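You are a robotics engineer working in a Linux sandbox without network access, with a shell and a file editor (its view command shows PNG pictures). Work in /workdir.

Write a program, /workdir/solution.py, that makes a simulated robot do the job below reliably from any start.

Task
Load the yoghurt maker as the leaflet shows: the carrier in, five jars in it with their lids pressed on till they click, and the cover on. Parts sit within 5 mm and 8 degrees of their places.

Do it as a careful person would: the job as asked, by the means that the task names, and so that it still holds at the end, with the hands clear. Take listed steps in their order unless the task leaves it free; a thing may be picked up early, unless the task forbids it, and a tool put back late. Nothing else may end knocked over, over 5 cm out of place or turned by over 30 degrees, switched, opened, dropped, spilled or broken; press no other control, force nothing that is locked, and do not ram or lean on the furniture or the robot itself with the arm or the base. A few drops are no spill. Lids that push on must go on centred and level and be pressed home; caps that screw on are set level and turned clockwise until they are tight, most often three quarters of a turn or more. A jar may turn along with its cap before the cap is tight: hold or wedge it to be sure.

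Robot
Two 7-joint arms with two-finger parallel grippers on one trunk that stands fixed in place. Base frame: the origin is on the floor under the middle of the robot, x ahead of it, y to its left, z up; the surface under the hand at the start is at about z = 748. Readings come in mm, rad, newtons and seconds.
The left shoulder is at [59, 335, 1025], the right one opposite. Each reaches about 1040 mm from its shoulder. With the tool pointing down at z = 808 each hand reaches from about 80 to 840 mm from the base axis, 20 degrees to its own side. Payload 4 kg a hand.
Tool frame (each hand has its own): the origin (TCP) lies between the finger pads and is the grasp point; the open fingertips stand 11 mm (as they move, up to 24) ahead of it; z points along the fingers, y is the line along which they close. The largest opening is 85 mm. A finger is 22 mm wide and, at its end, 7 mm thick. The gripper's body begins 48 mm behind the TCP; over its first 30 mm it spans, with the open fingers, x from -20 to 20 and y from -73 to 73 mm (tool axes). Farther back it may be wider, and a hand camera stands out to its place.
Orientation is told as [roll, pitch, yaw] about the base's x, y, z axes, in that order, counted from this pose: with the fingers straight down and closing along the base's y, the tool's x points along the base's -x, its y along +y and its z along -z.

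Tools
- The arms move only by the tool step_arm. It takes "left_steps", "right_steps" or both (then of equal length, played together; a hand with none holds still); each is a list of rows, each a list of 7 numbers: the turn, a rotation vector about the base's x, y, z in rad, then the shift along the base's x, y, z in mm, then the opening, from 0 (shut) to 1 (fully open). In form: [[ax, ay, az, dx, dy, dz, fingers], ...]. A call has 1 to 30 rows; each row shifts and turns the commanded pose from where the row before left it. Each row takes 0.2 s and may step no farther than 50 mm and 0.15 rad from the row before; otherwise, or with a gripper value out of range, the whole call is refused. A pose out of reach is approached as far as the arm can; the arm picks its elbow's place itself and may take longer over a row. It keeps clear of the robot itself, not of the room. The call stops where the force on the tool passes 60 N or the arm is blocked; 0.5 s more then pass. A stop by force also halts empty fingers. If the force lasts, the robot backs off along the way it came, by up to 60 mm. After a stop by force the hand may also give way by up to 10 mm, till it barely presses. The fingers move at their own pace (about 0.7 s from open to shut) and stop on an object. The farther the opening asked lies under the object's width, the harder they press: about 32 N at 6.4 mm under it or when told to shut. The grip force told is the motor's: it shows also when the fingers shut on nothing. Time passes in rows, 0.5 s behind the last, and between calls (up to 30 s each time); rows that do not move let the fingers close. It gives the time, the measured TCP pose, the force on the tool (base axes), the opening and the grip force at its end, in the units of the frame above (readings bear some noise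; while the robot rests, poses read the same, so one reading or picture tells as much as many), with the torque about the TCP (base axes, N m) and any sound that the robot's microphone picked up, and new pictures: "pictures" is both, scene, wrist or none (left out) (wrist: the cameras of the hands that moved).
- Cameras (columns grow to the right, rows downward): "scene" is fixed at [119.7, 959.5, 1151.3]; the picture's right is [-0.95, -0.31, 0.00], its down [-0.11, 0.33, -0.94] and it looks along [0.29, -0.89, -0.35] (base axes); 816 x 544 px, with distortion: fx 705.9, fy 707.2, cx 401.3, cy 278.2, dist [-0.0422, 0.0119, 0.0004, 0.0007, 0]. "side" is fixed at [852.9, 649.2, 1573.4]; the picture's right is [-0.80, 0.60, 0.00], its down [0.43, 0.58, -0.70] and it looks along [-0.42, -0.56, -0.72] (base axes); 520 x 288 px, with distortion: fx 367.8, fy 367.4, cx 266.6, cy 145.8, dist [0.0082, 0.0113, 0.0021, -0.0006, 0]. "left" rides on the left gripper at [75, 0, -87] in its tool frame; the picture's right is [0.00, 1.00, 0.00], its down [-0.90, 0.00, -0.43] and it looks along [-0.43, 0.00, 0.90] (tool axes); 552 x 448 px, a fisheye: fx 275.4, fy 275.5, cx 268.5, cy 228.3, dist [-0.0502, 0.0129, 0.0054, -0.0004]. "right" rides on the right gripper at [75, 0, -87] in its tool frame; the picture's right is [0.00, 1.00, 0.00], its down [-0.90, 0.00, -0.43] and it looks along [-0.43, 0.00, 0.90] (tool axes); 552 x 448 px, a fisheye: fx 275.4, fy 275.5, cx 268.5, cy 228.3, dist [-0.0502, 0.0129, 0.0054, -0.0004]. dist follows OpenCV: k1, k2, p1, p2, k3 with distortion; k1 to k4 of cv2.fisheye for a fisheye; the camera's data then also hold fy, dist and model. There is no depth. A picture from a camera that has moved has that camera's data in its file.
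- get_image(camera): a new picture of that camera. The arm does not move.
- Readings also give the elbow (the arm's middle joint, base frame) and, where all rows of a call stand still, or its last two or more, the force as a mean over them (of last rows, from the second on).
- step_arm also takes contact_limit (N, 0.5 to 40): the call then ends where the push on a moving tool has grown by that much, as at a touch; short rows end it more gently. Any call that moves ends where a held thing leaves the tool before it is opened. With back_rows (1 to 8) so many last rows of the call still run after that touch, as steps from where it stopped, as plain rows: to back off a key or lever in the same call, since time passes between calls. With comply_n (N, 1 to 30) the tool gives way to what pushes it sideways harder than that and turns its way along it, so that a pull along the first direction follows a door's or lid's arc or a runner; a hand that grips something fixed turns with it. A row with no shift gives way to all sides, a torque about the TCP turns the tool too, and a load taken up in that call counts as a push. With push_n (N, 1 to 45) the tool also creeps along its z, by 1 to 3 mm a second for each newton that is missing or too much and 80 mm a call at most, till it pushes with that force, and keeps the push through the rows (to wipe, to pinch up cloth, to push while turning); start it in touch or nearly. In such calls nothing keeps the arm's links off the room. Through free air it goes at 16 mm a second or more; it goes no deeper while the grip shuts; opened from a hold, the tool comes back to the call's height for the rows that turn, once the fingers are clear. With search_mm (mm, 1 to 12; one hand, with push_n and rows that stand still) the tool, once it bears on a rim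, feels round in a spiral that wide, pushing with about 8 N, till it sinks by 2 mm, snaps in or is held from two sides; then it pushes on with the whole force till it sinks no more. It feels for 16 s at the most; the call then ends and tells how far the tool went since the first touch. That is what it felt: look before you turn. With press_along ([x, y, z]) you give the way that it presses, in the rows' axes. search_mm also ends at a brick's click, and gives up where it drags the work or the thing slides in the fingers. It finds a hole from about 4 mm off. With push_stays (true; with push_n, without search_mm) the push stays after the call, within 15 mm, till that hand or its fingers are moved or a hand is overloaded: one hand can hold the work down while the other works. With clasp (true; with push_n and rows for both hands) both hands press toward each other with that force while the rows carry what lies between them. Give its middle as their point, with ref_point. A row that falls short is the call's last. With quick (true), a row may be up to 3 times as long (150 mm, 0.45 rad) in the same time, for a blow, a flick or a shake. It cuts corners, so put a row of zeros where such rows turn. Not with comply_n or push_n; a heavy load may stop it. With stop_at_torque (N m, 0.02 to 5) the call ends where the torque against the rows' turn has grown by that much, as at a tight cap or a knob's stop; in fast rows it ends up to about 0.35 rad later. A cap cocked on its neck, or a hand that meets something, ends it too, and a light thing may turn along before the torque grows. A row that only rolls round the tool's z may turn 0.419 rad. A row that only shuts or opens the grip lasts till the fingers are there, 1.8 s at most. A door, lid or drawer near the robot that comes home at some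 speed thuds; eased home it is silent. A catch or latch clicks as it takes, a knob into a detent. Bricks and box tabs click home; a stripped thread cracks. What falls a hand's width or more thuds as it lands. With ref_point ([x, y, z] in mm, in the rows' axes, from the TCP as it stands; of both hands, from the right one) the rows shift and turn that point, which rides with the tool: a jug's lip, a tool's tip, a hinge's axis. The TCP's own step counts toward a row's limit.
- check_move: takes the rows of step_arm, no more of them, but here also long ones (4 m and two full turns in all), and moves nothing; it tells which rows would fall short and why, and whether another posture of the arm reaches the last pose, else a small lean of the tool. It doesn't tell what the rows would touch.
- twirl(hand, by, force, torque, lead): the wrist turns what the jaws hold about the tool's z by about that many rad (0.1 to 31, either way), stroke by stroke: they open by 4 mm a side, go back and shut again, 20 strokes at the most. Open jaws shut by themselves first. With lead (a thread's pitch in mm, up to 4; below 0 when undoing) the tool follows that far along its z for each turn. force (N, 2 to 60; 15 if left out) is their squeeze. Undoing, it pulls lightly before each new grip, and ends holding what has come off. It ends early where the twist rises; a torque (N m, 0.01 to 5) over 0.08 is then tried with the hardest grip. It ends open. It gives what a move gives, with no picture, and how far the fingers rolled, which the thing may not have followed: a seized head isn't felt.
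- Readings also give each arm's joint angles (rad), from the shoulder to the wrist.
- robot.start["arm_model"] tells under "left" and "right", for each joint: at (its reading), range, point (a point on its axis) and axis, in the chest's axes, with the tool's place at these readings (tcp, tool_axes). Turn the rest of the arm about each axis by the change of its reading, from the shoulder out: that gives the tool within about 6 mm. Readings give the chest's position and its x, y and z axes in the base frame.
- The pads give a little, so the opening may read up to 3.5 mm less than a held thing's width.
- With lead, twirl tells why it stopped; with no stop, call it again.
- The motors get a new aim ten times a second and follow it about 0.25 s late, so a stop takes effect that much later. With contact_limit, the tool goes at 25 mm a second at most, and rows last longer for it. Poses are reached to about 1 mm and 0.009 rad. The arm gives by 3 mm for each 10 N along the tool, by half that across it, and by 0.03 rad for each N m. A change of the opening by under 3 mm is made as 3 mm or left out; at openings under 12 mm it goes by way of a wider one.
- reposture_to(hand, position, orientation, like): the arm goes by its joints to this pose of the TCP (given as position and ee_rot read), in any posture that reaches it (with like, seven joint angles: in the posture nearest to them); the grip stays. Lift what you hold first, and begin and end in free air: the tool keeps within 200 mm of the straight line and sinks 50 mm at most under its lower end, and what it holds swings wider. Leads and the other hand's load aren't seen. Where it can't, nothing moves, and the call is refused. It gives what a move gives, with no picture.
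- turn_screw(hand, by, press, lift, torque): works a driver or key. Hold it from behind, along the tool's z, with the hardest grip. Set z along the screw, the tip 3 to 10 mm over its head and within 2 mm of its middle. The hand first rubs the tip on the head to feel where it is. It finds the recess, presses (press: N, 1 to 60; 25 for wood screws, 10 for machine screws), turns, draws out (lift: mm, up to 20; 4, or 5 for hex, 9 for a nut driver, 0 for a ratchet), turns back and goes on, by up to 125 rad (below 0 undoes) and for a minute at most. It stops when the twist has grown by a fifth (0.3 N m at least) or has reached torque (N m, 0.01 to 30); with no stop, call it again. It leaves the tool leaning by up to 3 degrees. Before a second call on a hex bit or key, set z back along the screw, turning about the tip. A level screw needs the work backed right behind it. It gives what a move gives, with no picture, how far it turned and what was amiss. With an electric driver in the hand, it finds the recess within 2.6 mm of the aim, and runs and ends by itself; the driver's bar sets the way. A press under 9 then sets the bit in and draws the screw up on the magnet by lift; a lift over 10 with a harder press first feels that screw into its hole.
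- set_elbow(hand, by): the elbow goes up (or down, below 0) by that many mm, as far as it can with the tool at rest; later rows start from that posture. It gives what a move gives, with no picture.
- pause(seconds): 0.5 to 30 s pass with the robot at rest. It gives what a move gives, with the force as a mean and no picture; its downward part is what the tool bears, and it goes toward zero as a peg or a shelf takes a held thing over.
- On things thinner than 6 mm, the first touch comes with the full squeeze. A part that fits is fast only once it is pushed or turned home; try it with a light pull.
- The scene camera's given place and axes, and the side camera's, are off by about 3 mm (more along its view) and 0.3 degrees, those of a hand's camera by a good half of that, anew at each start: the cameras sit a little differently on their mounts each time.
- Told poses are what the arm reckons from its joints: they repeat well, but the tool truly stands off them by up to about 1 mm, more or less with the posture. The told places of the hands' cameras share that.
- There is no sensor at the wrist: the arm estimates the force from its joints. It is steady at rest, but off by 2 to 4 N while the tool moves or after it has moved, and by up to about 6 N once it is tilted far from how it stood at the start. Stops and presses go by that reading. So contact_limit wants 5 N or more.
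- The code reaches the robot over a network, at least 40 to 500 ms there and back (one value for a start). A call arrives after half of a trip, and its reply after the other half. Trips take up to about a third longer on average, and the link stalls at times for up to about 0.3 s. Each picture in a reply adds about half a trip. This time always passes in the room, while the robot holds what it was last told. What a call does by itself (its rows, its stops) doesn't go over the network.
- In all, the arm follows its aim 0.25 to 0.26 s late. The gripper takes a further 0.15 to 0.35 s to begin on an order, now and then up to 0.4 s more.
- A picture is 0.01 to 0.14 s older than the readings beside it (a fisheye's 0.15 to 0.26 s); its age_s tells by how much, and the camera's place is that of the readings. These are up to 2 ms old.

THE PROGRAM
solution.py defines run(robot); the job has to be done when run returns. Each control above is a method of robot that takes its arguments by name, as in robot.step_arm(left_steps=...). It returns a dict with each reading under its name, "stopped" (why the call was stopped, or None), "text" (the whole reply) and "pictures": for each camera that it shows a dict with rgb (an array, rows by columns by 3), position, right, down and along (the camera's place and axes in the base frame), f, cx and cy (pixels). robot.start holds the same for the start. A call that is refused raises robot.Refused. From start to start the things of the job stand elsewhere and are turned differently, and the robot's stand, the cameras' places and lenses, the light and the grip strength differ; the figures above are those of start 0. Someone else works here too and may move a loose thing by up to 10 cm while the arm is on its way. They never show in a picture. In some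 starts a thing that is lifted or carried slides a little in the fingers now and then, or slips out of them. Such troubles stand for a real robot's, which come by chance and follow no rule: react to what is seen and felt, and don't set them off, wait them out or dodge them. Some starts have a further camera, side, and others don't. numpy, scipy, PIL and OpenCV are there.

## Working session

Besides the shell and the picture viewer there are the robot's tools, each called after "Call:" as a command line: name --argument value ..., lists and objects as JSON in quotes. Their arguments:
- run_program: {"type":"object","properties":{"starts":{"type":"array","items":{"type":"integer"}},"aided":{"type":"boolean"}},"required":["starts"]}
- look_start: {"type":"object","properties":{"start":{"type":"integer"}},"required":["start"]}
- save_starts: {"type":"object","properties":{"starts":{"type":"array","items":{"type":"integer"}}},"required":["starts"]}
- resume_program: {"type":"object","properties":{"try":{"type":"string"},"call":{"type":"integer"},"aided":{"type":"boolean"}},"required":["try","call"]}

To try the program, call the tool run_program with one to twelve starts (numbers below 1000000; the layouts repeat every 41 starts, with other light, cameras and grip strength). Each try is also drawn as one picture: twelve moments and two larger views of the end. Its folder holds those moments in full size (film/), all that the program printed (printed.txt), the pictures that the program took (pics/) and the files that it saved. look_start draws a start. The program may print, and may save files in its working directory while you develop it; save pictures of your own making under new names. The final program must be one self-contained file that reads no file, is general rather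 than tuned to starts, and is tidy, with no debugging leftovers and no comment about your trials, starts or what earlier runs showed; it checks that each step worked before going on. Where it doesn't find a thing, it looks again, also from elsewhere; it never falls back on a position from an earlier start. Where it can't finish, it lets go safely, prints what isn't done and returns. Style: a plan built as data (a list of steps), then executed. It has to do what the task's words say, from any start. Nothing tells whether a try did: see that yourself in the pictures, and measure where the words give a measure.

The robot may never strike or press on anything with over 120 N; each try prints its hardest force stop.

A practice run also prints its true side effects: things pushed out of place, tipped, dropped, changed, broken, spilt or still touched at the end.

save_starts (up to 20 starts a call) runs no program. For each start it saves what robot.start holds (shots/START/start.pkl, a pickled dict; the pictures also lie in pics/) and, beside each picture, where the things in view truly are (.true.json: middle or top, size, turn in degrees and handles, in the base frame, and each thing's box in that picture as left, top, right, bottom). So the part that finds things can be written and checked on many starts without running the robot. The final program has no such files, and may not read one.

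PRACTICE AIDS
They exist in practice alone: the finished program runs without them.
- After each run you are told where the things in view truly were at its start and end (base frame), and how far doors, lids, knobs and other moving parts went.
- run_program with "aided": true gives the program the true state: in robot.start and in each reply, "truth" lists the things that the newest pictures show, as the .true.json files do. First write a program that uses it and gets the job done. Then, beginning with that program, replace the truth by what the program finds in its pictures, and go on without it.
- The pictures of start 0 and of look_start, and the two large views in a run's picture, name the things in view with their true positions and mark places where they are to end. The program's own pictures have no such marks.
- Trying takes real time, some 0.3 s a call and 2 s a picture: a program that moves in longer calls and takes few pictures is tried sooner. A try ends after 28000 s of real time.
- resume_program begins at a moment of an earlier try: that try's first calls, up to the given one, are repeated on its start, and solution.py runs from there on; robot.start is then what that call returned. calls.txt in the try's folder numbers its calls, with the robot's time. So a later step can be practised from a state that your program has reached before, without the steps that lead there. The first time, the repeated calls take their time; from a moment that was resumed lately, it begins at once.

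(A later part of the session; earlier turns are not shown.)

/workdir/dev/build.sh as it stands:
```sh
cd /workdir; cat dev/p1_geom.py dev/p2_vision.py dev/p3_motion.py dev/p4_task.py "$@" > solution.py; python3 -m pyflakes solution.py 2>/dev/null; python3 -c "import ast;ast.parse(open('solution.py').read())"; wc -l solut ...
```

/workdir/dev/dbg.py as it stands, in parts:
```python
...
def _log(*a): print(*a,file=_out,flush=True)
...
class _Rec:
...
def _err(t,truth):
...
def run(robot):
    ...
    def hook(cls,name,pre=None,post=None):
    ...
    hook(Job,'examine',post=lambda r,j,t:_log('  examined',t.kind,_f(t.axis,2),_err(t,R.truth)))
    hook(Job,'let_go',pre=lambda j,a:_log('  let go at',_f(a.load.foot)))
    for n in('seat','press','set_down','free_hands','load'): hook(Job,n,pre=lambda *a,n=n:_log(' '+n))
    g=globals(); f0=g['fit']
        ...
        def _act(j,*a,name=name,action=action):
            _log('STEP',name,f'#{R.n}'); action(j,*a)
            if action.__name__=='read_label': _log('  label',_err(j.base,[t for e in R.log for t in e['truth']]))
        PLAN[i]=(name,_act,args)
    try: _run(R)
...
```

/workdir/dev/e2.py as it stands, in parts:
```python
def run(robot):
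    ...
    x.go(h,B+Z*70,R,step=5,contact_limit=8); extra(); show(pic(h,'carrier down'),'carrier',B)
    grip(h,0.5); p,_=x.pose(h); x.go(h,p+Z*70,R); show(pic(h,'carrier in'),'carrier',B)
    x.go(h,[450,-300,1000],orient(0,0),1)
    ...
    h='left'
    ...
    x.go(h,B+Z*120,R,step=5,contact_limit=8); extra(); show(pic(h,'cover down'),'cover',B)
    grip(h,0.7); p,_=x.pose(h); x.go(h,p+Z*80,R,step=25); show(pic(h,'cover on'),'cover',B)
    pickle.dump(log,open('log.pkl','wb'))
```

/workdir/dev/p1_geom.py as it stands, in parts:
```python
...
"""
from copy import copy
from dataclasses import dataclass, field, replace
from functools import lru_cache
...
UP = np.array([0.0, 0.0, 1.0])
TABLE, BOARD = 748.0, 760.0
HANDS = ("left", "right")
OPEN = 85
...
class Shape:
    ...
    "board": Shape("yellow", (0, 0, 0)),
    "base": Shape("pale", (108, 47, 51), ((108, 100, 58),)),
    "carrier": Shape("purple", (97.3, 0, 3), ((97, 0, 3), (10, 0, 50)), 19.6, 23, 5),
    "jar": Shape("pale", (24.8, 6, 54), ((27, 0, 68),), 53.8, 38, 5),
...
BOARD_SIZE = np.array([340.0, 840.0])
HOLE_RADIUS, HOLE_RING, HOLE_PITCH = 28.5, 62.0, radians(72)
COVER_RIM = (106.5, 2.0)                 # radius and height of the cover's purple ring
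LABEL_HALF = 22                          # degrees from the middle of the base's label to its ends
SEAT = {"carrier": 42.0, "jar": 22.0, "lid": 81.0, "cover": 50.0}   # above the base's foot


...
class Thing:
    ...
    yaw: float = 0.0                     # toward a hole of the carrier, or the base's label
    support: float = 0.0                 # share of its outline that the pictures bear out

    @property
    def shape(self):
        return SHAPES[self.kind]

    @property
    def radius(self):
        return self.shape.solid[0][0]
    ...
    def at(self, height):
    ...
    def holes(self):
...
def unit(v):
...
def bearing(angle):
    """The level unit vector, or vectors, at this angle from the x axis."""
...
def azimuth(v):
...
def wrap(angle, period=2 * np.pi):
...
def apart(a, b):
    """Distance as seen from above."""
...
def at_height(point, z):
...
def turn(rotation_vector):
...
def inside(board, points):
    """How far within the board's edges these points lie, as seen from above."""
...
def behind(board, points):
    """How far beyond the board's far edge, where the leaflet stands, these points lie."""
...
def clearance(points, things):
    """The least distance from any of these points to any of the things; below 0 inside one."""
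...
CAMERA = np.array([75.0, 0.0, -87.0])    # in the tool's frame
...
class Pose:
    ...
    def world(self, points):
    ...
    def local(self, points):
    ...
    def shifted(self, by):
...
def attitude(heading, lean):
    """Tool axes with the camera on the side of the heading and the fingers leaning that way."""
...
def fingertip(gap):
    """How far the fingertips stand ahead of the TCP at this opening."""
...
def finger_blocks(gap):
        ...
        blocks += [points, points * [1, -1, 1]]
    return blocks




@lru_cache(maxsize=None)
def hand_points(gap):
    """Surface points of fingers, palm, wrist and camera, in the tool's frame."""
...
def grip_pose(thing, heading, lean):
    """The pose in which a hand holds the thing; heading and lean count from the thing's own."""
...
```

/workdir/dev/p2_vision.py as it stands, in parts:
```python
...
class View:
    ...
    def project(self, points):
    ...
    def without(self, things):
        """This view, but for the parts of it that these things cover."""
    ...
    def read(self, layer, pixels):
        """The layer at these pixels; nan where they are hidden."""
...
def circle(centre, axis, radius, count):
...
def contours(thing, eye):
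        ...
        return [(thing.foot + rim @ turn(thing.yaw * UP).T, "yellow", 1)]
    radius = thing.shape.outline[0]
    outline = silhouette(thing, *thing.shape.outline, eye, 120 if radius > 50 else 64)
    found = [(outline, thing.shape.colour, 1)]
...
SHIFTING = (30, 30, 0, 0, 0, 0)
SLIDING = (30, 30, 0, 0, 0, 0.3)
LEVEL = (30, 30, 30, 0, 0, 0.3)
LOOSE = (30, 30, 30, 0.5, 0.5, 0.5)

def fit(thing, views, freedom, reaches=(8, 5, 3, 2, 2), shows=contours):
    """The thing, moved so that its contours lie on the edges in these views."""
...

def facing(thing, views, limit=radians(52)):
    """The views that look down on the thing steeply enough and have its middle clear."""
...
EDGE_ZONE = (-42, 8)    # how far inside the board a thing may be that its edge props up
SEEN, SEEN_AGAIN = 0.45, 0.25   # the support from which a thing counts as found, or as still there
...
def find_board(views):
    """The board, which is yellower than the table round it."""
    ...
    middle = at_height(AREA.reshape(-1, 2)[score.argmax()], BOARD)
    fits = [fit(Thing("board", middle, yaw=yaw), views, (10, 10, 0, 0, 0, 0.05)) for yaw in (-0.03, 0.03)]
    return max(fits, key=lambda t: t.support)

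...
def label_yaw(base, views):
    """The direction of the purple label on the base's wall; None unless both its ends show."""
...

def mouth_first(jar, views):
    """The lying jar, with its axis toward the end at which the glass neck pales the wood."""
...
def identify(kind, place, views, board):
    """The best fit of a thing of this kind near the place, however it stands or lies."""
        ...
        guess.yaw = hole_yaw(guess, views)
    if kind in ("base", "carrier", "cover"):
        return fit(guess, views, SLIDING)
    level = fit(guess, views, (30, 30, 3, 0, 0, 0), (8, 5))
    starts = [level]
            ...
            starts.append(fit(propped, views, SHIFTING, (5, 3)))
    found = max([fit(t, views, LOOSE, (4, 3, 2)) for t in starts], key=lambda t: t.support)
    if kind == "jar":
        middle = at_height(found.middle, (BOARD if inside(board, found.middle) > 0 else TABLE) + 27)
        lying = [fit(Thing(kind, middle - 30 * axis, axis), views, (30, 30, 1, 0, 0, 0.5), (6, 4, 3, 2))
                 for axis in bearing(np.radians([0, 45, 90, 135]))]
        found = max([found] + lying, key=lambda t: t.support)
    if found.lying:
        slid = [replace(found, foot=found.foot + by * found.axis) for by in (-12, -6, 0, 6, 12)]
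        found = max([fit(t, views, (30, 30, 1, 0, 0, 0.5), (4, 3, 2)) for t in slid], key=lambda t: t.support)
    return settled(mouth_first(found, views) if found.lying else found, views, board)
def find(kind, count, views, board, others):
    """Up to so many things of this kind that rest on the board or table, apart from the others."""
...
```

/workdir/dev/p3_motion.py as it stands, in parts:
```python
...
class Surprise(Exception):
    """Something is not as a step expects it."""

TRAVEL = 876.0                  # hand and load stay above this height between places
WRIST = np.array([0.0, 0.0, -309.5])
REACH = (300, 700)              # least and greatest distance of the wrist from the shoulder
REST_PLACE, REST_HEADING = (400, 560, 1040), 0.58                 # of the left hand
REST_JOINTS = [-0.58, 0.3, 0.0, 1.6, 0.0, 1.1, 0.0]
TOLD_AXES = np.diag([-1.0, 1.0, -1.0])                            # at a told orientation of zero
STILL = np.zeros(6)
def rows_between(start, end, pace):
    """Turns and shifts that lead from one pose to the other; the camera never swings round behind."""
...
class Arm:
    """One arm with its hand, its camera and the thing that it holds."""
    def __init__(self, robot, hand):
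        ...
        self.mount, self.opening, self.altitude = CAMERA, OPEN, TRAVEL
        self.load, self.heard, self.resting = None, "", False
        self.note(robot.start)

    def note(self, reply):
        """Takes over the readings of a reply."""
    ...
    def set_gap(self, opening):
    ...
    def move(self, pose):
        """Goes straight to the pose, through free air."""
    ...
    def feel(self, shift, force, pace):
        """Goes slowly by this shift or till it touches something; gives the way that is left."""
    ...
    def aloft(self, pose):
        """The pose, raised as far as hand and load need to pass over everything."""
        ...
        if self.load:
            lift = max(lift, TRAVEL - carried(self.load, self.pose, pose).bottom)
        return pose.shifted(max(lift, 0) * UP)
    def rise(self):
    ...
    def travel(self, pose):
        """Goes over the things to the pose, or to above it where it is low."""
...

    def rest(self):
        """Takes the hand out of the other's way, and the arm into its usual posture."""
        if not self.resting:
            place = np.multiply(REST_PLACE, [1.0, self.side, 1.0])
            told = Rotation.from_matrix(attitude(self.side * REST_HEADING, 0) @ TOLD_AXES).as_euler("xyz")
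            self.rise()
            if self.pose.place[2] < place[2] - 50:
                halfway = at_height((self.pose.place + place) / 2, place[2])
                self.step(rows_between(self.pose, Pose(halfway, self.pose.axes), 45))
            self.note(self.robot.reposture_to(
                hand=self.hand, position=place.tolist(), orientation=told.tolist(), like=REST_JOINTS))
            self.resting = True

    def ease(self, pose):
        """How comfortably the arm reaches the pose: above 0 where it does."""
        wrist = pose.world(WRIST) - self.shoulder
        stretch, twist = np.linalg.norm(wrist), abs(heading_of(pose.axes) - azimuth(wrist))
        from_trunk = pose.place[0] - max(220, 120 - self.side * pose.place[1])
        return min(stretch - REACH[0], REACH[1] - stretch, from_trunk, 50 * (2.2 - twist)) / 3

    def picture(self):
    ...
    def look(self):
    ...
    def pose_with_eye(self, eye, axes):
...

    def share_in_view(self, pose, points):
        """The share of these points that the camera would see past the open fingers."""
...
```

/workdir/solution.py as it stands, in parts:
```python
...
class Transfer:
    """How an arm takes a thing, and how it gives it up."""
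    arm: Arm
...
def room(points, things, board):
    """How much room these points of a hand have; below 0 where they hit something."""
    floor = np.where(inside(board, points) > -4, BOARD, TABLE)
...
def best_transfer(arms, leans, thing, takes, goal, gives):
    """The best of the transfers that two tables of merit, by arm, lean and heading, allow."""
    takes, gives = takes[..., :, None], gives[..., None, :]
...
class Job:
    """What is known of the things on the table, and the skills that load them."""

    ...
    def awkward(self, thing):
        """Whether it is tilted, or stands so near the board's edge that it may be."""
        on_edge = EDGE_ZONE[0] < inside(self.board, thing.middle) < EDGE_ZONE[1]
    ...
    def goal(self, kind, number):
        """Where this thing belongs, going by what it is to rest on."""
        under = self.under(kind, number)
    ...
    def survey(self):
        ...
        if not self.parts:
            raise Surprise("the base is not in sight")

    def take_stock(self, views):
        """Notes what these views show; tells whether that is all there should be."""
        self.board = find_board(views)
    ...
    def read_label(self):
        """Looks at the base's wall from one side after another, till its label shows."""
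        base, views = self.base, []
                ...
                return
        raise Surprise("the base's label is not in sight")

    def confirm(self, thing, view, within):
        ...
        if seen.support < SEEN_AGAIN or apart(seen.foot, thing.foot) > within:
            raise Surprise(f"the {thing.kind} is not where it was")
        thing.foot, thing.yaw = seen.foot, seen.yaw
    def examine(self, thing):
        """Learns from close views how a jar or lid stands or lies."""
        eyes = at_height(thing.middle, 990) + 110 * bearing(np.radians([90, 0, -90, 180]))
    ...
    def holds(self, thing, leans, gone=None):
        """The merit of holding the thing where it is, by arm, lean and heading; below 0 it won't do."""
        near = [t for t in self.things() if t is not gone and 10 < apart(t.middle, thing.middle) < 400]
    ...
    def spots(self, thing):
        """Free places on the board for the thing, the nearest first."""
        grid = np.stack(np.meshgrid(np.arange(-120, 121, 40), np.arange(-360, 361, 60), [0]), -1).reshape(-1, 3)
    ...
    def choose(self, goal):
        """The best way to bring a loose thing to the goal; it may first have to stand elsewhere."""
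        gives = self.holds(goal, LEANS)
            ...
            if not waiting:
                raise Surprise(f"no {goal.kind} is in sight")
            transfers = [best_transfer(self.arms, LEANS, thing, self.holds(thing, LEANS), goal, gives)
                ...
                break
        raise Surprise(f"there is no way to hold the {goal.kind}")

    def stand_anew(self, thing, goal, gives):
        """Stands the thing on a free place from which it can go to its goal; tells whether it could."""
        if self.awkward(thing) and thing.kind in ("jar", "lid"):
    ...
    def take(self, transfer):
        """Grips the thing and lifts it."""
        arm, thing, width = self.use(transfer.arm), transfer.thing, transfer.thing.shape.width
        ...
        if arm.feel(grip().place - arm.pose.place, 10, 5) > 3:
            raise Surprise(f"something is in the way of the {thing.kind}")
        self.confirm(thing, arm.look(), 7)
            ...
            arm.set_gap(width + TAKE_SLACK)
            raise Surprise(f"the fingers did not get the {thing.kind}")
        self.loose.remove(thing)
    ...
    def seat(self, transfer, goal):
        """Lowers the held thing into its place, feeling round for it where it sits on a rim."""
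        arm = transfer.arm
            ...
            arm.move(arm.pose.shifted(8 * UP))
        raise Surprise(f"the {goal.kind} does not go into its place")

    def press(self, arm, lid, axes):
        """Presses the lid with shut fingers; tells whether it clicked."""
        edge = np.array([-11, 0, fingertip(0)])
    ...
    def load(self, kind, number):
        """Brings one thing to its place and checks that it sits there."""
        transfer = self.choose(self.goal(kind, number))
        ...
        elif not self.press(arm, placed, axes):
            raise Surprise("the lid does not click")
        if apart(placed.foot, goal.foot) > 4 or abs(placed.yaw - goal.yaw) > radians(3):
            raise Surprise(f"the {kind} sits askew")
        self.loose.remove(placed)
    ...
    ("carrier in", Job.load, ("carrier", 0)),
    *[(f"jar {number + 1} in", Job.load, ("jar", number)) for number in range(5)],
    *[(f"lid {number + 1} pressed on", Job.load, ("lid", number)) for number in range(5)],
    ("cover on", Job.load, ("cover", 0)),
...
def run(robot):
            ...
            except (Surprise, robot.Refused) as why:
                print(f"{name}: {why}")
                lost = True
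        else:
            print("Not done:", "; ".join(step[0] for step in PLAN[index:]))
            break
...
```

```bash
cd /workdir && mkdir -p dev/bak1 && cp dev/p[1-4]_*.py dev/dbg.py dev/bak1/ && python3 - <<'E'
import re
def sub(f,a,b,n=1):
    s=open(f).read(); assert s.count(a)>=1,(f,a); assert n!=1 or s.count(a)==1,(f,a,s.count(a)); open(f,'w').write(s.replace(a,b))
g='dev/p1_geom.py'
sub(g,'Shape("pale", (108, 47, 51), ((108, 100, 58),))','Shape("pale", (108, 45, 49), ((108, 100, 58),))')
sub(g,'(97.3, 0, 3), ((97','(97.6, 0, 4), ((97')
sub(g,'= 28.5, 62.0, radians(72)','= 28.2, 62.0, radians(72)')
sub(g,'''SEAT = {"carrier": 42.0, "jar": 22.0, "lid": 81.0, "cover": 50.0}   # above the base's foot
''','''SEAT = {"carrier": 42, "jar": 22, "lid": 81, "cover": 50}   # heights above the base's foot
RIM = {"carrier": 16, "jar": 23, "lid": 9, "cover": 8}      # how much higher a thing sits that misses
''')
sub(g,'''    return blocks




@lru''','''    return blocks


@lru''')
v='dev/p2_vision.py'
sub(v,'''LEVEL = (30, 30, 30, 0, 0, 0.3)
''','''LEVEL = (30, 30, 5, 0, 0, 0.3)
SINKING = (1, 1, 5, 0, 0, 0)
''')
sub(v,'''    if kind in ("base", "carrier", "cover"):
        return fit(guess, views, SLIDING)
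''','''    if guess.wide:
        found = fit(guess, views, SLIDING)
        return fit(found, views, LOOSE, (5, 3, 2)) if inside(board, found.foot) < EDGE_ZONE[1] else found
''')
sub(v,'120 if radius > 50 else 64','120 if thing.wide else 64')
sub(v,'''    radius = thing.shape.outline[0]
    outline =''','''    outline =''')
sub(g,'''    @property
    def tilt(self):''','''    @property
    def wide(self):
        return self.radius > 50

    @property
    def tilt(self):''')
m='dev/p3_motion.py'
sub(m,'''TRAVEL = 876.0                  # hand and load stay above this height between places
''','''TRAVEL, CARRY = 876.0, 885.0    # hand and load stay above these heights between places
''')
sub(m,'lift = max(lift, TRAVEL - carried','lift = max(lift, CARRY - carried')
sub(m,'''        self.load, self.heard, self.resting = None, "", False
''','''        self.pose = self.gap = self.load = self.open_view = None
        self.heard, self.resting = "", False
''')
s=open(m).read()
a=s.index('    def rest(self):'); b=s.index('    def ease(self')
s=s[:a]+'''    def rest(self):
        """Takes the hand out of the other's way, and the arm into its usual posture."""
        if self.resting:
            return
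        home = Pose(np.multiply(REST_PLACE, [1.0, self.side, 1.0]), attitude(self.side * REST_HEADING, 0))
        told = Rotation.from_matrix(home.axes @ TOLD_AXES).as_euler("xyz")
        self.rise()
        if self.pose.place[2] < home.place[2] - 50:
            halfway = at_height((self.pose.place + home.place) / 2, home.place[2])
            self.step(rows_between(self.pose, Pose(halfway, self.pose.axes), 45))
        for _ in range(2):
            try:
                self.note(self.robot.reposture_to(hand=self.hand, position=home.place.tolist(),
                                                  orientation=told.tolist(), like=REST_JOINTS))
                break
            except self.robot.Refused:
                self.step(rows_between(self.pose, home, 45))
        self.resting = np.linalg.norm(self.pose.place - home.place) < 30

'''+s[b:]
a=s.index('    def share_in_view(self')
s=s[:a]+'''    def would_see(self, pose, points):
        """Which of these points the camera would see from the pose, past the open fingers."""
        view = self.open_view
        return np.isfinite(view.read("pale", view.project(view.tool.world(pose.local(points)))))

    def slide(self):
        """How far the camera shows the load to have slid down between the fingers."""
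        view = self.look()
        lower = [replace(self.load, foot=self.load.foot - by * UP) for by in (0, 7, 14, 21)]
        seen = best_of(fit(thing, [view], SINKING, (4, 3, 2)) for thing in lower)
        return self.load.foot[2] - seen.foot[2]
'''
open(m,'w').write(s)
s=open(v).read()
s=s.replace('''def facing(thing''','''def best_of(things):
    return max(things, key=lambda thing: thing.support)


def facing(thing''')
s=s.replace('''    fits = [fit(Thing("board", middle, yaw=yaw), views, (10, 10, 0, 0, 0, 0.05)) for yaw in (-0.03, 0.03)]
    return max(fits, key=lambda t: t.support)''','''    guesses = [Thing("board", middle, yaw=yaw) for yaw in (-0.03, 0.03)]
    return best_of(fit(guess, views, (10, 10, 0, 0, 0, 0.05)) for guess in guesses)''')
s=s.replace('''max([fit(t, views, LOOSE, (4, 3, 2)) for t in starts], key=lambda t: t.support)''','''best_of(fit(start, views, LOOSE, (4, 3, 2)) for start in starts)''')
s=s.replace('''max([found] + lying, key=lambda t: t.support)''','''best_of([found] + lying)''')
s=s.replace('''max([fit(t, views, (30, 30, 1, 0, 0, 0.5), (4, 3, 2)) for t in slid], key=lambda t: t.support)''','''best_of(fit(start, views, ROLLING, (4, 3, 2)) for start in slid)''')
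s=s.replace('''views, (30, 30, 1, 0, 0, 0.5), (6, 4, 3, 2))''','''views, ROLLING, (6, 4, 3, 2))''')
s=s.replace('''SINKING = (1''','''ROLLING = (30, 30, 1, 0, 0, 0.5)
SINKING = (1''')
open(v,'w').write(s)
E
cat > dev/p4_task.py <<'E'


# ---------------------------------------------------------------- choosing grips

LEANS = np.radians([10, 18, 26, 32, 38])
LYING_LEANS = np.radians([62, 70])
HEADINGS = np.radians(np.arange(0, 360, 12))
AMPLE = 14.0                    # room beyond this counts for nothing
TAKE_SLACK, GIVE_SLACK = 16, 9  # how much wider than the thing the fingers open


@dataclass
class Transfer:
    """How an arm takes a thing, and how it gives it up."""
    arm: Arm
    thing: Thing
    goal: Thing
    lean: float
    take: float
    give: float
    merit: float

    def taking(self):
        return grip_pose(self.thing, self.take, self.lean)

    def giving(self):
        return grip_pose(self.goal, self.give, self.lean)


def room(points, things, board):
    """How much room these points of a hand have; below 0 where they hit something."""
    floor = np.where(inside(board, points) > -4, BOARD, TABLE)
    if np.min(points[:, 2] - floor) < 1:
        return -1.0
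    leaflet = np.min((points[:, 2] - TABLE) / 2 - behind(board, points))
    return min(clearance(points, things), leaflet + 5, AMPLE)


def best_transfer(arms, leans, thing, takes, goal, gives):
    """The best of the transfers that two tables of merit, by arm, lean and heading, allow."""
    takes, gives = takes[..., :, None], gives[..., None, :]
    merit = np.minimum(takes, gives)
    if thing.kind == "carrier":
        holes_match = np.abs(wrap(HEADINGS[:, None] - HEADINGS, HOLE_PITCH)) < 0.01
        merit = np.where(holes_match, merit, -np.inf)
    liking = merit + 10 * (merit > 1) + 0.1 * (takes + gives) - 5 * np.abs(leans - LEANS[1])[:, None, None]
    arm, lean, take, give = best = np.unravel_index(liking.argmax(), liking.shape)
    return Transfer(arms[arm], thing, goal, leans[lean], HEADINGS[take], HEADINGS[give], merit[best])


# ---------------------------------------------------------------- the job

COUNT = {"carrier": 1, "cover": 1, "jar": 5, "lid": 5}
RESTS_ON = {"carrier": "base", "jar": "carrier", "lid": "jar", "cover": "base"}
STATIONS = [[(380, 450), (380, 130), (600, 130), (600, 450)],       # of the left hand, in two rounds
            [(680, 290), (490, 290), (300, 600), (520, 620), (490, 0)]]
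SIDES = np.radians([180, 135, 90, 45, 20, -20, -45, -90, -135, 0])  # of the base, to look at
NUDGES = [np.zeros(3), *(2.5 * bearing(np.radians([0, 180, 60, 240, 120, 300])))]


class Job:
    """What is known of the things on the table, and the skills that load them."""

    def __init__(self, robot):
        self.arms = [Arm(robot, hand) for hand in HANDS]
        self.board = None
        self.loose = []         # things that are still to be loaded
        self.parts = {}         # the base and what is in it, by kind and number
        self.order = None       # the carrier's holes, the farthest first
        self.oriented = False   # whether the base's label was seen where the base now stands
        self.taken = None       # the latest transfer
        self.bias = 1.0         # weighs the merits of grips, so that a new attempt takes another

    @property
    def base(self):
        return self.parts["base", 0]

    def things(self):
        return self.loose + list(self.parts.values())

    def small_things(self):
        return [thing for thing in self.things() if not thing.wide]

    def use(self, arm):
        for other in self.arms:
            if other is not arm:
                other.rest()
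        return arm

    def rest(self):
        self.use(None)

    def in_machine(self, thing):
        return apart(thing.middle, self.base.foot) < self.base.radius

    def awkward(self, thing):
        """Whether it is tilted, or stands so near the board's edge that it may be."""
        on_edge = EDGE_ZONE[0] < inside(self.board, thing.middle) < EDGE_ZONE[1]
        return thing.tilt > 0.01 or on_edge

    def under(self, kind, number):
        return self.parts[RESTS_ON[kind], number if kind == "lid" else 0]

    def goal(self, kind, number):
        """Where this thing belongs, going by what it is to rest on."""
        under = self.under(kind, number)
        place = under.holes()[self.order[number]] if kind == "jar" else under.foot
        return Thing(kind, at_height(place, self.base.foot[2] + SEAT[kind]), yaw=self.base.yaw)

    # ------------------------------------------------------------ looking

    def survey(self):
        """Finds the base and the loose things; looks from further places where some are missing."""
        self.rest()
        views = []
        for stations in STATIONS:
            for arm in self.arms:
                poses = [Pose(np.array([x, arm.side * y, 1040.0]), attitude(0, radians(8)))
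                         for x, y in stations]
                views += self.use(arm).scan([pose for pose in poses if arm.ease(pose) > 0])
            if self.take_stock(views):
                break
        if not self.parts:
            raise Surprise("the base is not in sight")
        if not self.oriented:
            self.orient()

    def take_stock(self, views):
        """Notes what these views show; tells whether that is all there should be."""
        self.board = find_board(views)
        self.loose = [thing for thing in self.loose if self.in_machine(thing)]
        for base in find("base", 1, views, self.board, []):
            shift = base.foot - self.parts.setdefault(("base", 0), base).foot
            if np.linalg.norm(shift) > 6:
                self.oriented = False
                for thing in self.things():
                    thing.foot = thing.foot + shift
        if not self.parts:
            return False
        views = [view.without(self.small_things()) for view in views]
        for kind, count in COUNT.items():
            missing = count - sum(thing.kind == kind for thing in self.things())
            if missing:
                self.loose += find(kind, missing, views, self.board, self.things())
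        return len(self.things()) == 1 + sum(COUNT.values())

    def view_of(self, points, normals, eyes):
        """A list with the best view of this surface from one of the places; empty if there is none."""
        options = []
        for eye, arm, heading, lean in product(eyes, self.arms, HEADINGS[::2], np.radians([0, 15, 30, 45])):
            pose = arm.aloft(arm.pose_with_eye(eye, attitude(heading, lean)))
            if arm.ease(pose) > 2 and room(pose.world(hand_points(OPEN)), [], self.board) >= AMPLE:
                squarely = np.sum(unit(pose.world(arm.mount) - points) * normals, -1).clip(0, 0.5)
                shown = 2 * np.mean(squarely * arm.would_see(pose, points))
                options.append((shown + min(arm.ease(pose), 30) / 400 - arm.resting / 10, arm, pose))
        if not options:
            return []
        _, arm, pose = max(options, key=lambda option: option[0])
        try:
            self.use(arm).set_gap(OPEN)
            arm.travel(pose)
        except Surprise:
            arm.rest()
            return []
        return [arm.look()]

    def orient(self):
        """Looks at the base's wall from one side after another, till its label shows."""
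        base, views, yaw = self.base, [], None
        jars = [thing for thing in self.loose if thing.kind == "jar"]
        for side in SIDES:
            outward = bearing(side + np.radians(np.arange(-40, 41, 8)))
            eyes = [base.at(200) + radius * bearing(side + aside)
                    for radius, aside in product((170, 215, 260), np.radians([0, 25, -25, 50, -50]))]
            wall = base.at(30) + base.radius * outward
            views += [view.without(jars) for view in self.view_of(wall, outward, eyes)]
            yaw = label_yaw(base, views)
            if yaw is not None:
                break
        if yaw is None:
            raise Surprise("the base's label is not in sight")
        foot, by = base.foot, wrap(yaw - base.yaw)
        for thing in filter(self.in_machine, self.things()):
            thing.foot, thing.yaw = foot + turn(by * UP) @ (thing.foot - foot), thing.yaw + by
        if len(self.parts) == 1:
            self.order = np.argsort([-hole[0] for hole in base.holes()])
        self.oriented = True

    def confirm(self, thing, view, within):
        """Puts the thing where the view shows it, which has to be near to where it was thought to be."""
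        top = thing.at(thing.shape.outline[2])[2]
        nearer = [other for other in self.small_things() if other is not thing and other.top > top + 1]
        seen = fit(thing, [view.without(nearer)], LEVEL if thing.wide else SHIFTING)
        if seen.support < SEEN_AGAIN or np.linalg.norm(seen.foot - thing.foot) > within:
            if thing in self.loose:
                self.loose.remove(thing)
            raise Surprise(f"the {thing.kind} is not where it was")
        thing.foot = at_height(seen.foot, thing.foot[2])
        if thing.kind == "carrier":
            thing.yaw = seen.yaw
        return seen

    def examine(self, thing):
        """Learns from close views how a jar or lid stands or lies."""
        eyes = at_height(thing.middle, 990) + 110 * bearing(np.radians([90, 0, -90, 180]))
        around = circle(thing.middle, UP, 45, 12)
        views = [view for eye in eyes for view in self.view_of(around, UP, [eye])]
        seen = identify(thing.kind, at_height(thing.middle, BOARD), views, self.board)
        if seen.support < SEEN:
            raise Surprise(f"the {thing.kind} is not where it was")
        thing.foot, thing.axis, thing.yaw = seen.foot, seen.axis, azimuth(seen.axis)

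    # ------------------------------------------------------------ planning

    def holds(self, thing, leans, gone=None):
        """The merit of holding the thing where it is, by arm, lean and heading; below 0 it won't do."""
        near = [t for t in self.things() if t is not gone and 10 < apart(t.middle, thing.middle) < 400]
        hand = np.concatenate([hand_points(round(thing.shape.width + slack)) for slack in (0, TAKE_SLACK)])
        table = np.full((len(self.arms), len(leans), len(HEADINGS)), -np.inf)
        for (i, lean), (j, heading) in product(enumerate(leans), enumerate(HEADINGS)):
            pose = grip_pose(thing, heading, lean)
            high = pose.shifted((CARRY - thing.bottom) * UP)
            above = Pose(at_height(thing.foot - pose.axes @ CAMERA, TRAVEL + 15), pose.axes)
            ease = np.array([min(map(arm.ease, (pose, high, above))) for arm in self.arms])
            if ease.max() > 0:
                table[:, i, j] = np.minimum(ease, room(pose.world(hand), near, self.board)) + ease / 50
        return table * self.bias

    def spots(self, thing):
        """Free places on the board for the thing, the nearest first."""
        grid = np.array(list(product(range(-120, 121, 40), range(-360, 361, 60), [0])))
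        others = [other for other in self.things() if other is not thing]
        free = [place for place in self.board.foot + grid @ turn(self.board.yaw * UP).T
                if inside(self.board, place) > thing.radius
                and all(apart(place, other.middle) > thing.radius + other.radius + 20 for other in others)]
        return [Thing(thing.kind, place) for place in sorted(free, key=lambda p: apart(p, thing.middle))]

    def choose(self, goal):
        """The best way to bring a loose thing to the goal; it may first have to stand elsewhere."""
        gives = self.holds(goal, LEANS)
        for _ in range(3):
            waiting = [thing for thing in self.loose if thing.kind == goal.kind]
            waiting = [thing for thing in waiting if self.in_machine(thing)] or waiting
            if not waiting:
                raise Surprise(f"no {goal.kind} is in sight")
            transfers = [best_transfer(self.arms, LEANS, thing, self.holds(thing, LEANS), goal, gives)
                         for thing in waiting if not self.awkward(thing)]
            if any(transfer.merit > 2 for transfer in transfers):
                return max(transfers, key=lambda transfer: transfer.merit)
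            waiting.sort(key=lambda thing: thing.tilt)
            if not any(self.stand_anew(thing, goal, gives) for thing in waiting):
                break
        raise Surprise(f"there is no way to hold the {goal.kind}")

    def stand_anew(self, thing, goal, gives):
        """Stands the thing on a free place from which it can go to its goal; tells whether it could."""
        if self.awkward(thing) and not thing.wide:
            self.examine(thing)
        leans = LYING_LEANS if thing.lying else LEANS
        takes, options = self.holds(thing, leans), []
        for spot in self.spots(thing) if takes.max() > 0 else []:
            first = best_transfer(self.arms, leans, thing, takes, spot, self.holds(spot, leans, thing))
            second = best_transfer(self.arms, LEANS, spot, self.holds(spot, LEANS, thing), goal, gives)
            options.append((min(first.merit, second.merit), first))
            if options[-1][0] > min(takes.max(), gives.max(), AMPLE) - 4:
                break
        merit, transfer = max(options, key=lambda option: option[0], default=(0, None))
        if merit > 0:
            self.rest()
            self.take(transfer)
            self.set_down(transfer.arm, transfer.giving(), transfer.goal)
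        return merit > 0

    # ------------------------------------------------------------ handling

    def take(self, transfer):
        """Grips the thing and lifts it."""
        arm, thing, width = self.use(transfer.arm), transfer.thing, transfer.thing.shape.width
        across = transfer.taking().axes[:, 1]
        way = unit(UP - across[2] * across)
        way *= (TRAVEL - thing.bottom - thing.shape.tips + 4) / way[2]
        arm.set_gap(OPEN)
        arm.travel(transfer.taking().shifted(way))
        self.confirm(thing, arm.look(), 15)
        arm.set_gap(width + TAKE_SLACK)
        arm.move(transfer.taking().shifted(way))
        if arm.feel(transfer.taking().place - arm.pose.place, 10, 5) > 3:
            raise Surprise(f"something is in the way of the {thing.kind}")
        self.confirm(thing, arm.look(), 7)
        arm.move(transfer.taking())
        arm.set_gap(0)
        if abs(arm.gap - width) > 4:
            arm.set_gap(min(max(arm.gap, width) + TAKE_SLACK, OPEN))
            raise Surprise(f"the fingers did not get the {thing.kind}")
        self.loose.remove(thing)
        self.taken = transfer
        centring = (arm.pose.place - transfer.taking().place) @ across
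        arm.load = replace(thing, foot=thing.foot + centring * across)
        arm.rise()

    def let_go(self, arm):
        load, arm.load = arm.load, None
        for other in self.arms:
            other.altitude = max(other.altitude, load.top + 18)
        arm.set_gap(load.shape.width + GIVE_SLACK)
        arm.rise()

    def set_down(self, arm, pose, spot):
        """Puts the held thing on a free place."""
        arm.travel(pose)
        arm.feel(spot.foot - arm.load.foot + 20 * UP, 10, 5)
        arm.feel(spot.foot - arm.load.foot - 8 * UP, 7, 2)
        self.loose.append(replace(spot, foot=at_height(arm.load.foot, spot.foot[2]), yaw=arm.load.yaw))
        self.let_go(arm)

    def seat(self, transfer):
        """Lowers the held thing into its place, feeling round for it where it sits on a rim."""
        arm, goal = transfer.arm, transfer.goal
        arm.travel(transfer.giving())
        for nudge in NUDGES:
            arm.feel(goal.foot + nudge + (RIM[goal.kind] + 16) * UP - arm.load.foot, 10, 5)
            arm.move(arm.pose.shifted(at_height(goal.foot + nudge - arm.load.foot, 0)))
            arm.feel((goal.foot[2] - 7 - arm.load.foot[2]) * UP, 7, 2)
            short = arm.load.foot[2] - goal.foot[2]
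            if short < -4:
                raise Surprise(f"nothing bears the {goal.kind}")
            if short < RIM[goal.kind] / 2 or short - arm.slide() < RIM[goal.kind] / 2:
                self.let_go(arm)
                return
            arm.move(arm.pose.shifted(8 * UP))
        raise Surprise(f"the {goal.kind} does not go into its place")

    def press(self, arm, lid, axes):
        """Presses the lid with shut fingers; tells whether it clicked."""
        edge = np.array([-11, 0, fingertip(0)])
        top = at_height(lid.foot, lid.top)
        arm.set_gap(0)
        arm.travel(Pose(top - axes @ edge, axes))
        arm.feel(top - 5 * UP - arm.pose.world(edge), 7, 2)
        inward = unit(at_height(arm.shoulder - top, 0))
        for force in (24, 30, 38):
            if "snap" not in arm.heard:
                arm.step([STILL] * 5, push_n=force, press_along=unit(inward / 4 - UP).tolist())
        arm.rise()
        return "snap" in arm.heard

    def load(self, kind, number):
        """Brings one thing to its place and checks that it sits there."""
        transfer = self.choose(self.goal(kind, number))
        arm, axes = transfer.arm, transfer.giving().axes
        self.rest()
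        self.confirm(self.under(kind, number), arm.look_down(transfer.goal.foot, axes), 10)
        transfer.goal = goal = self.goal(kind, number)
        self.take(transfer)
        arm.heard = ""
        self.seat(transfer)
        placed = replace(goal)
        view = arm.look_down(goal.foot, axes)
        if kind == "lid" and not covers(placed, view):
            raise Surprise("the lid is not on its jar")
        self.loose.append(placed)
        if kind == "lid":
            if not self.press(arm, placed, axes):
                raise Surprise("the lid does not click")
        else:
            seen = self.confirm(placed, view, 12)
            if np.linalg.norm(seen.foot - goal.foot) > 4 or abs(placed.yaw - goal.yaw) > radians(3):
                raise Surprise(f"the {kind} sits askew")
        self.loose.remove(placed)
        self.parts[kind, number] = placed

    def free_hands(self):
        """Puts what a hand holds back where it came from, and takes the hands away."""
        if self.taken and self.taken.arm.load:
            self.set_down(self.taken.arm, self.taken.taking(), self.taken.thing)
        self.rest()

    def recover(self, failures):
        """Gets ready for a new attempt at a step."""
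        self.free_hands()
        self.survey()
        if failures > 1:
            self.bias = np.random.default_rng(failures).uniform(0.5, 1, (len(self.arms), 1, len(HEADINGS)))


# ---------------------------------------------------------------- the plan

PLAN = [
    ("find the things", Job.survey, ()),
    ("carrier in", Job.load, ("carrier", 0)),
    *[(f"jar {number + 1} in", Job.load, ("jar", number)) for number in range(5)],
    *[(f"lid {number + 1} pressed on", Job.load, ("lid", number)) for number in range(5)],
    ("cover on", Job.load, ("cover", 0)),
    ("hands clear", Job.free_hands, ()),
]
ATTEMPTS = 6


def perform(robot, job, name, action, arguments):
    """Attempts a step till it works; tells whether it did."""
    job.bias = 1.0
    for failures in range(ATTEMPTS):
        try:
            if failures:
                job.recover(failures)
            action(job, *arguments)
            return True
        except (Surprise, robot.Refused) as why:
            print(f"{name}: {why}")
    return False


def run(robot):
    job = Job(robot)
    for index, step in enumerate(PLAN):
        if not perform(robot, job, *step):
            with suppress(Surprise, robot.Refused):
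                job.free_hands()
            print("Not done:", "; ".join(name for name, *_ in PLAN[index:]))
            return
E
python3 - <<'E'
def sub(f,a,b):
    s=open(f).read(); assert s.count(a)==1,(f,a,s.count(a)); open(f,'w').write(s.replace(a,b))
sub('/workdir/dev/p1_geom.py','from copy import copy\n','from contextlib import suppress\nfrom copy import copy\n')
sub('/workdir/dev/p2_vision.py','def mouth_first(jar','''def covers(lid, view):
    """Whether the view is purple all over the lid's place."""
    return np.mean(view.read("purple", view.project(circle(lid.at(15), UP, 18, 24))) > 0.3) > 0.8


def mouth_first(jar''')
d='/workdir/dev/dbg.py'
sub(d,"""            if action.__name__=='read_label': _log('  label',_err(j.base,[t for e in R.log for t in e['truth']]))
""","")
sub(d,"    hook(Job,'let_go'","""    hook(Job,'orient',post=lambda r,j:_log('  label',_err(j.base,[t for e in R.log[-3:] for t in e['truth']])))
    hook(Arm,'slide',post=lambda r,a:_log(f'  slide {r:.1f}'))
    hook(Job,'let_go'""")
sub(d,"for n in('seat','press','set_down','free_hands','load')","for n in('seat','press','set_down','free_hands','load','recover')")
E
sh dev/build.sh dev/dbg.py
```

```text
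1294 solution.py
```

```bash
cd /workdir && python3 - <<'E'
def sub(f,a,b):
    s=open(f).read(); assert s.count(a)==1,(f,a,s.count(a)); open(f,'w').write(s.replace(a,b))
t='dev/p4_task.py'
sub(t,'''            if thing in self.loose:
                self.loose.remove(thing)
''','''            thing.misses += 1
''')
sub(t,'''        self.loose = [thing for thing in self.loose if self.in_machine(thing)]
''','''        self.loose = [thing for thing in self.loose if self.in_machine(thing) and thing.misses < 2]
''')
sub('dev/p1_geom.py','''bear out
''','''bear out
    misses: int = 0                      # how often a picture failed to show it at its place
''')
E
sh dev/build.sh dev/dbg.py; cat > dev/sum.py <<'E'
import sys,re,glob
for f in sorted(glob.glob(f'/workdir/runs/{sys.argv[1]}_*/dev.txt')):
    L=open(f).read().split('\n'); t=[re.search(r' t(\d+) ',l)[1] for l in L if l.startswith('    #')]
    step='';out=[];last=''
    for l in L:
        if l.startswith('STEP'): step=l[5:].split(' #')[0].replace(' pressed on','').replace(' in','')
        if '!!' in l:
            m=l.split(': ',1)[1]
            if m!=last: out.append(f'{step}: {m}')
            last=m
        elif l.startswith('    #'): last=''
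        if l.startswith('  slide'): out.append(f'{step}:{l.strip()}')
        if l.startswith('  label'): out.append('label '+l.split()[-1])
        if l.startswith(' set_down'): out.append('sd')
    print(f.split('/')[-2][4:],'t',t[-1],'|',' | '.join(out))
E
```

```text
1294 solution.py
```

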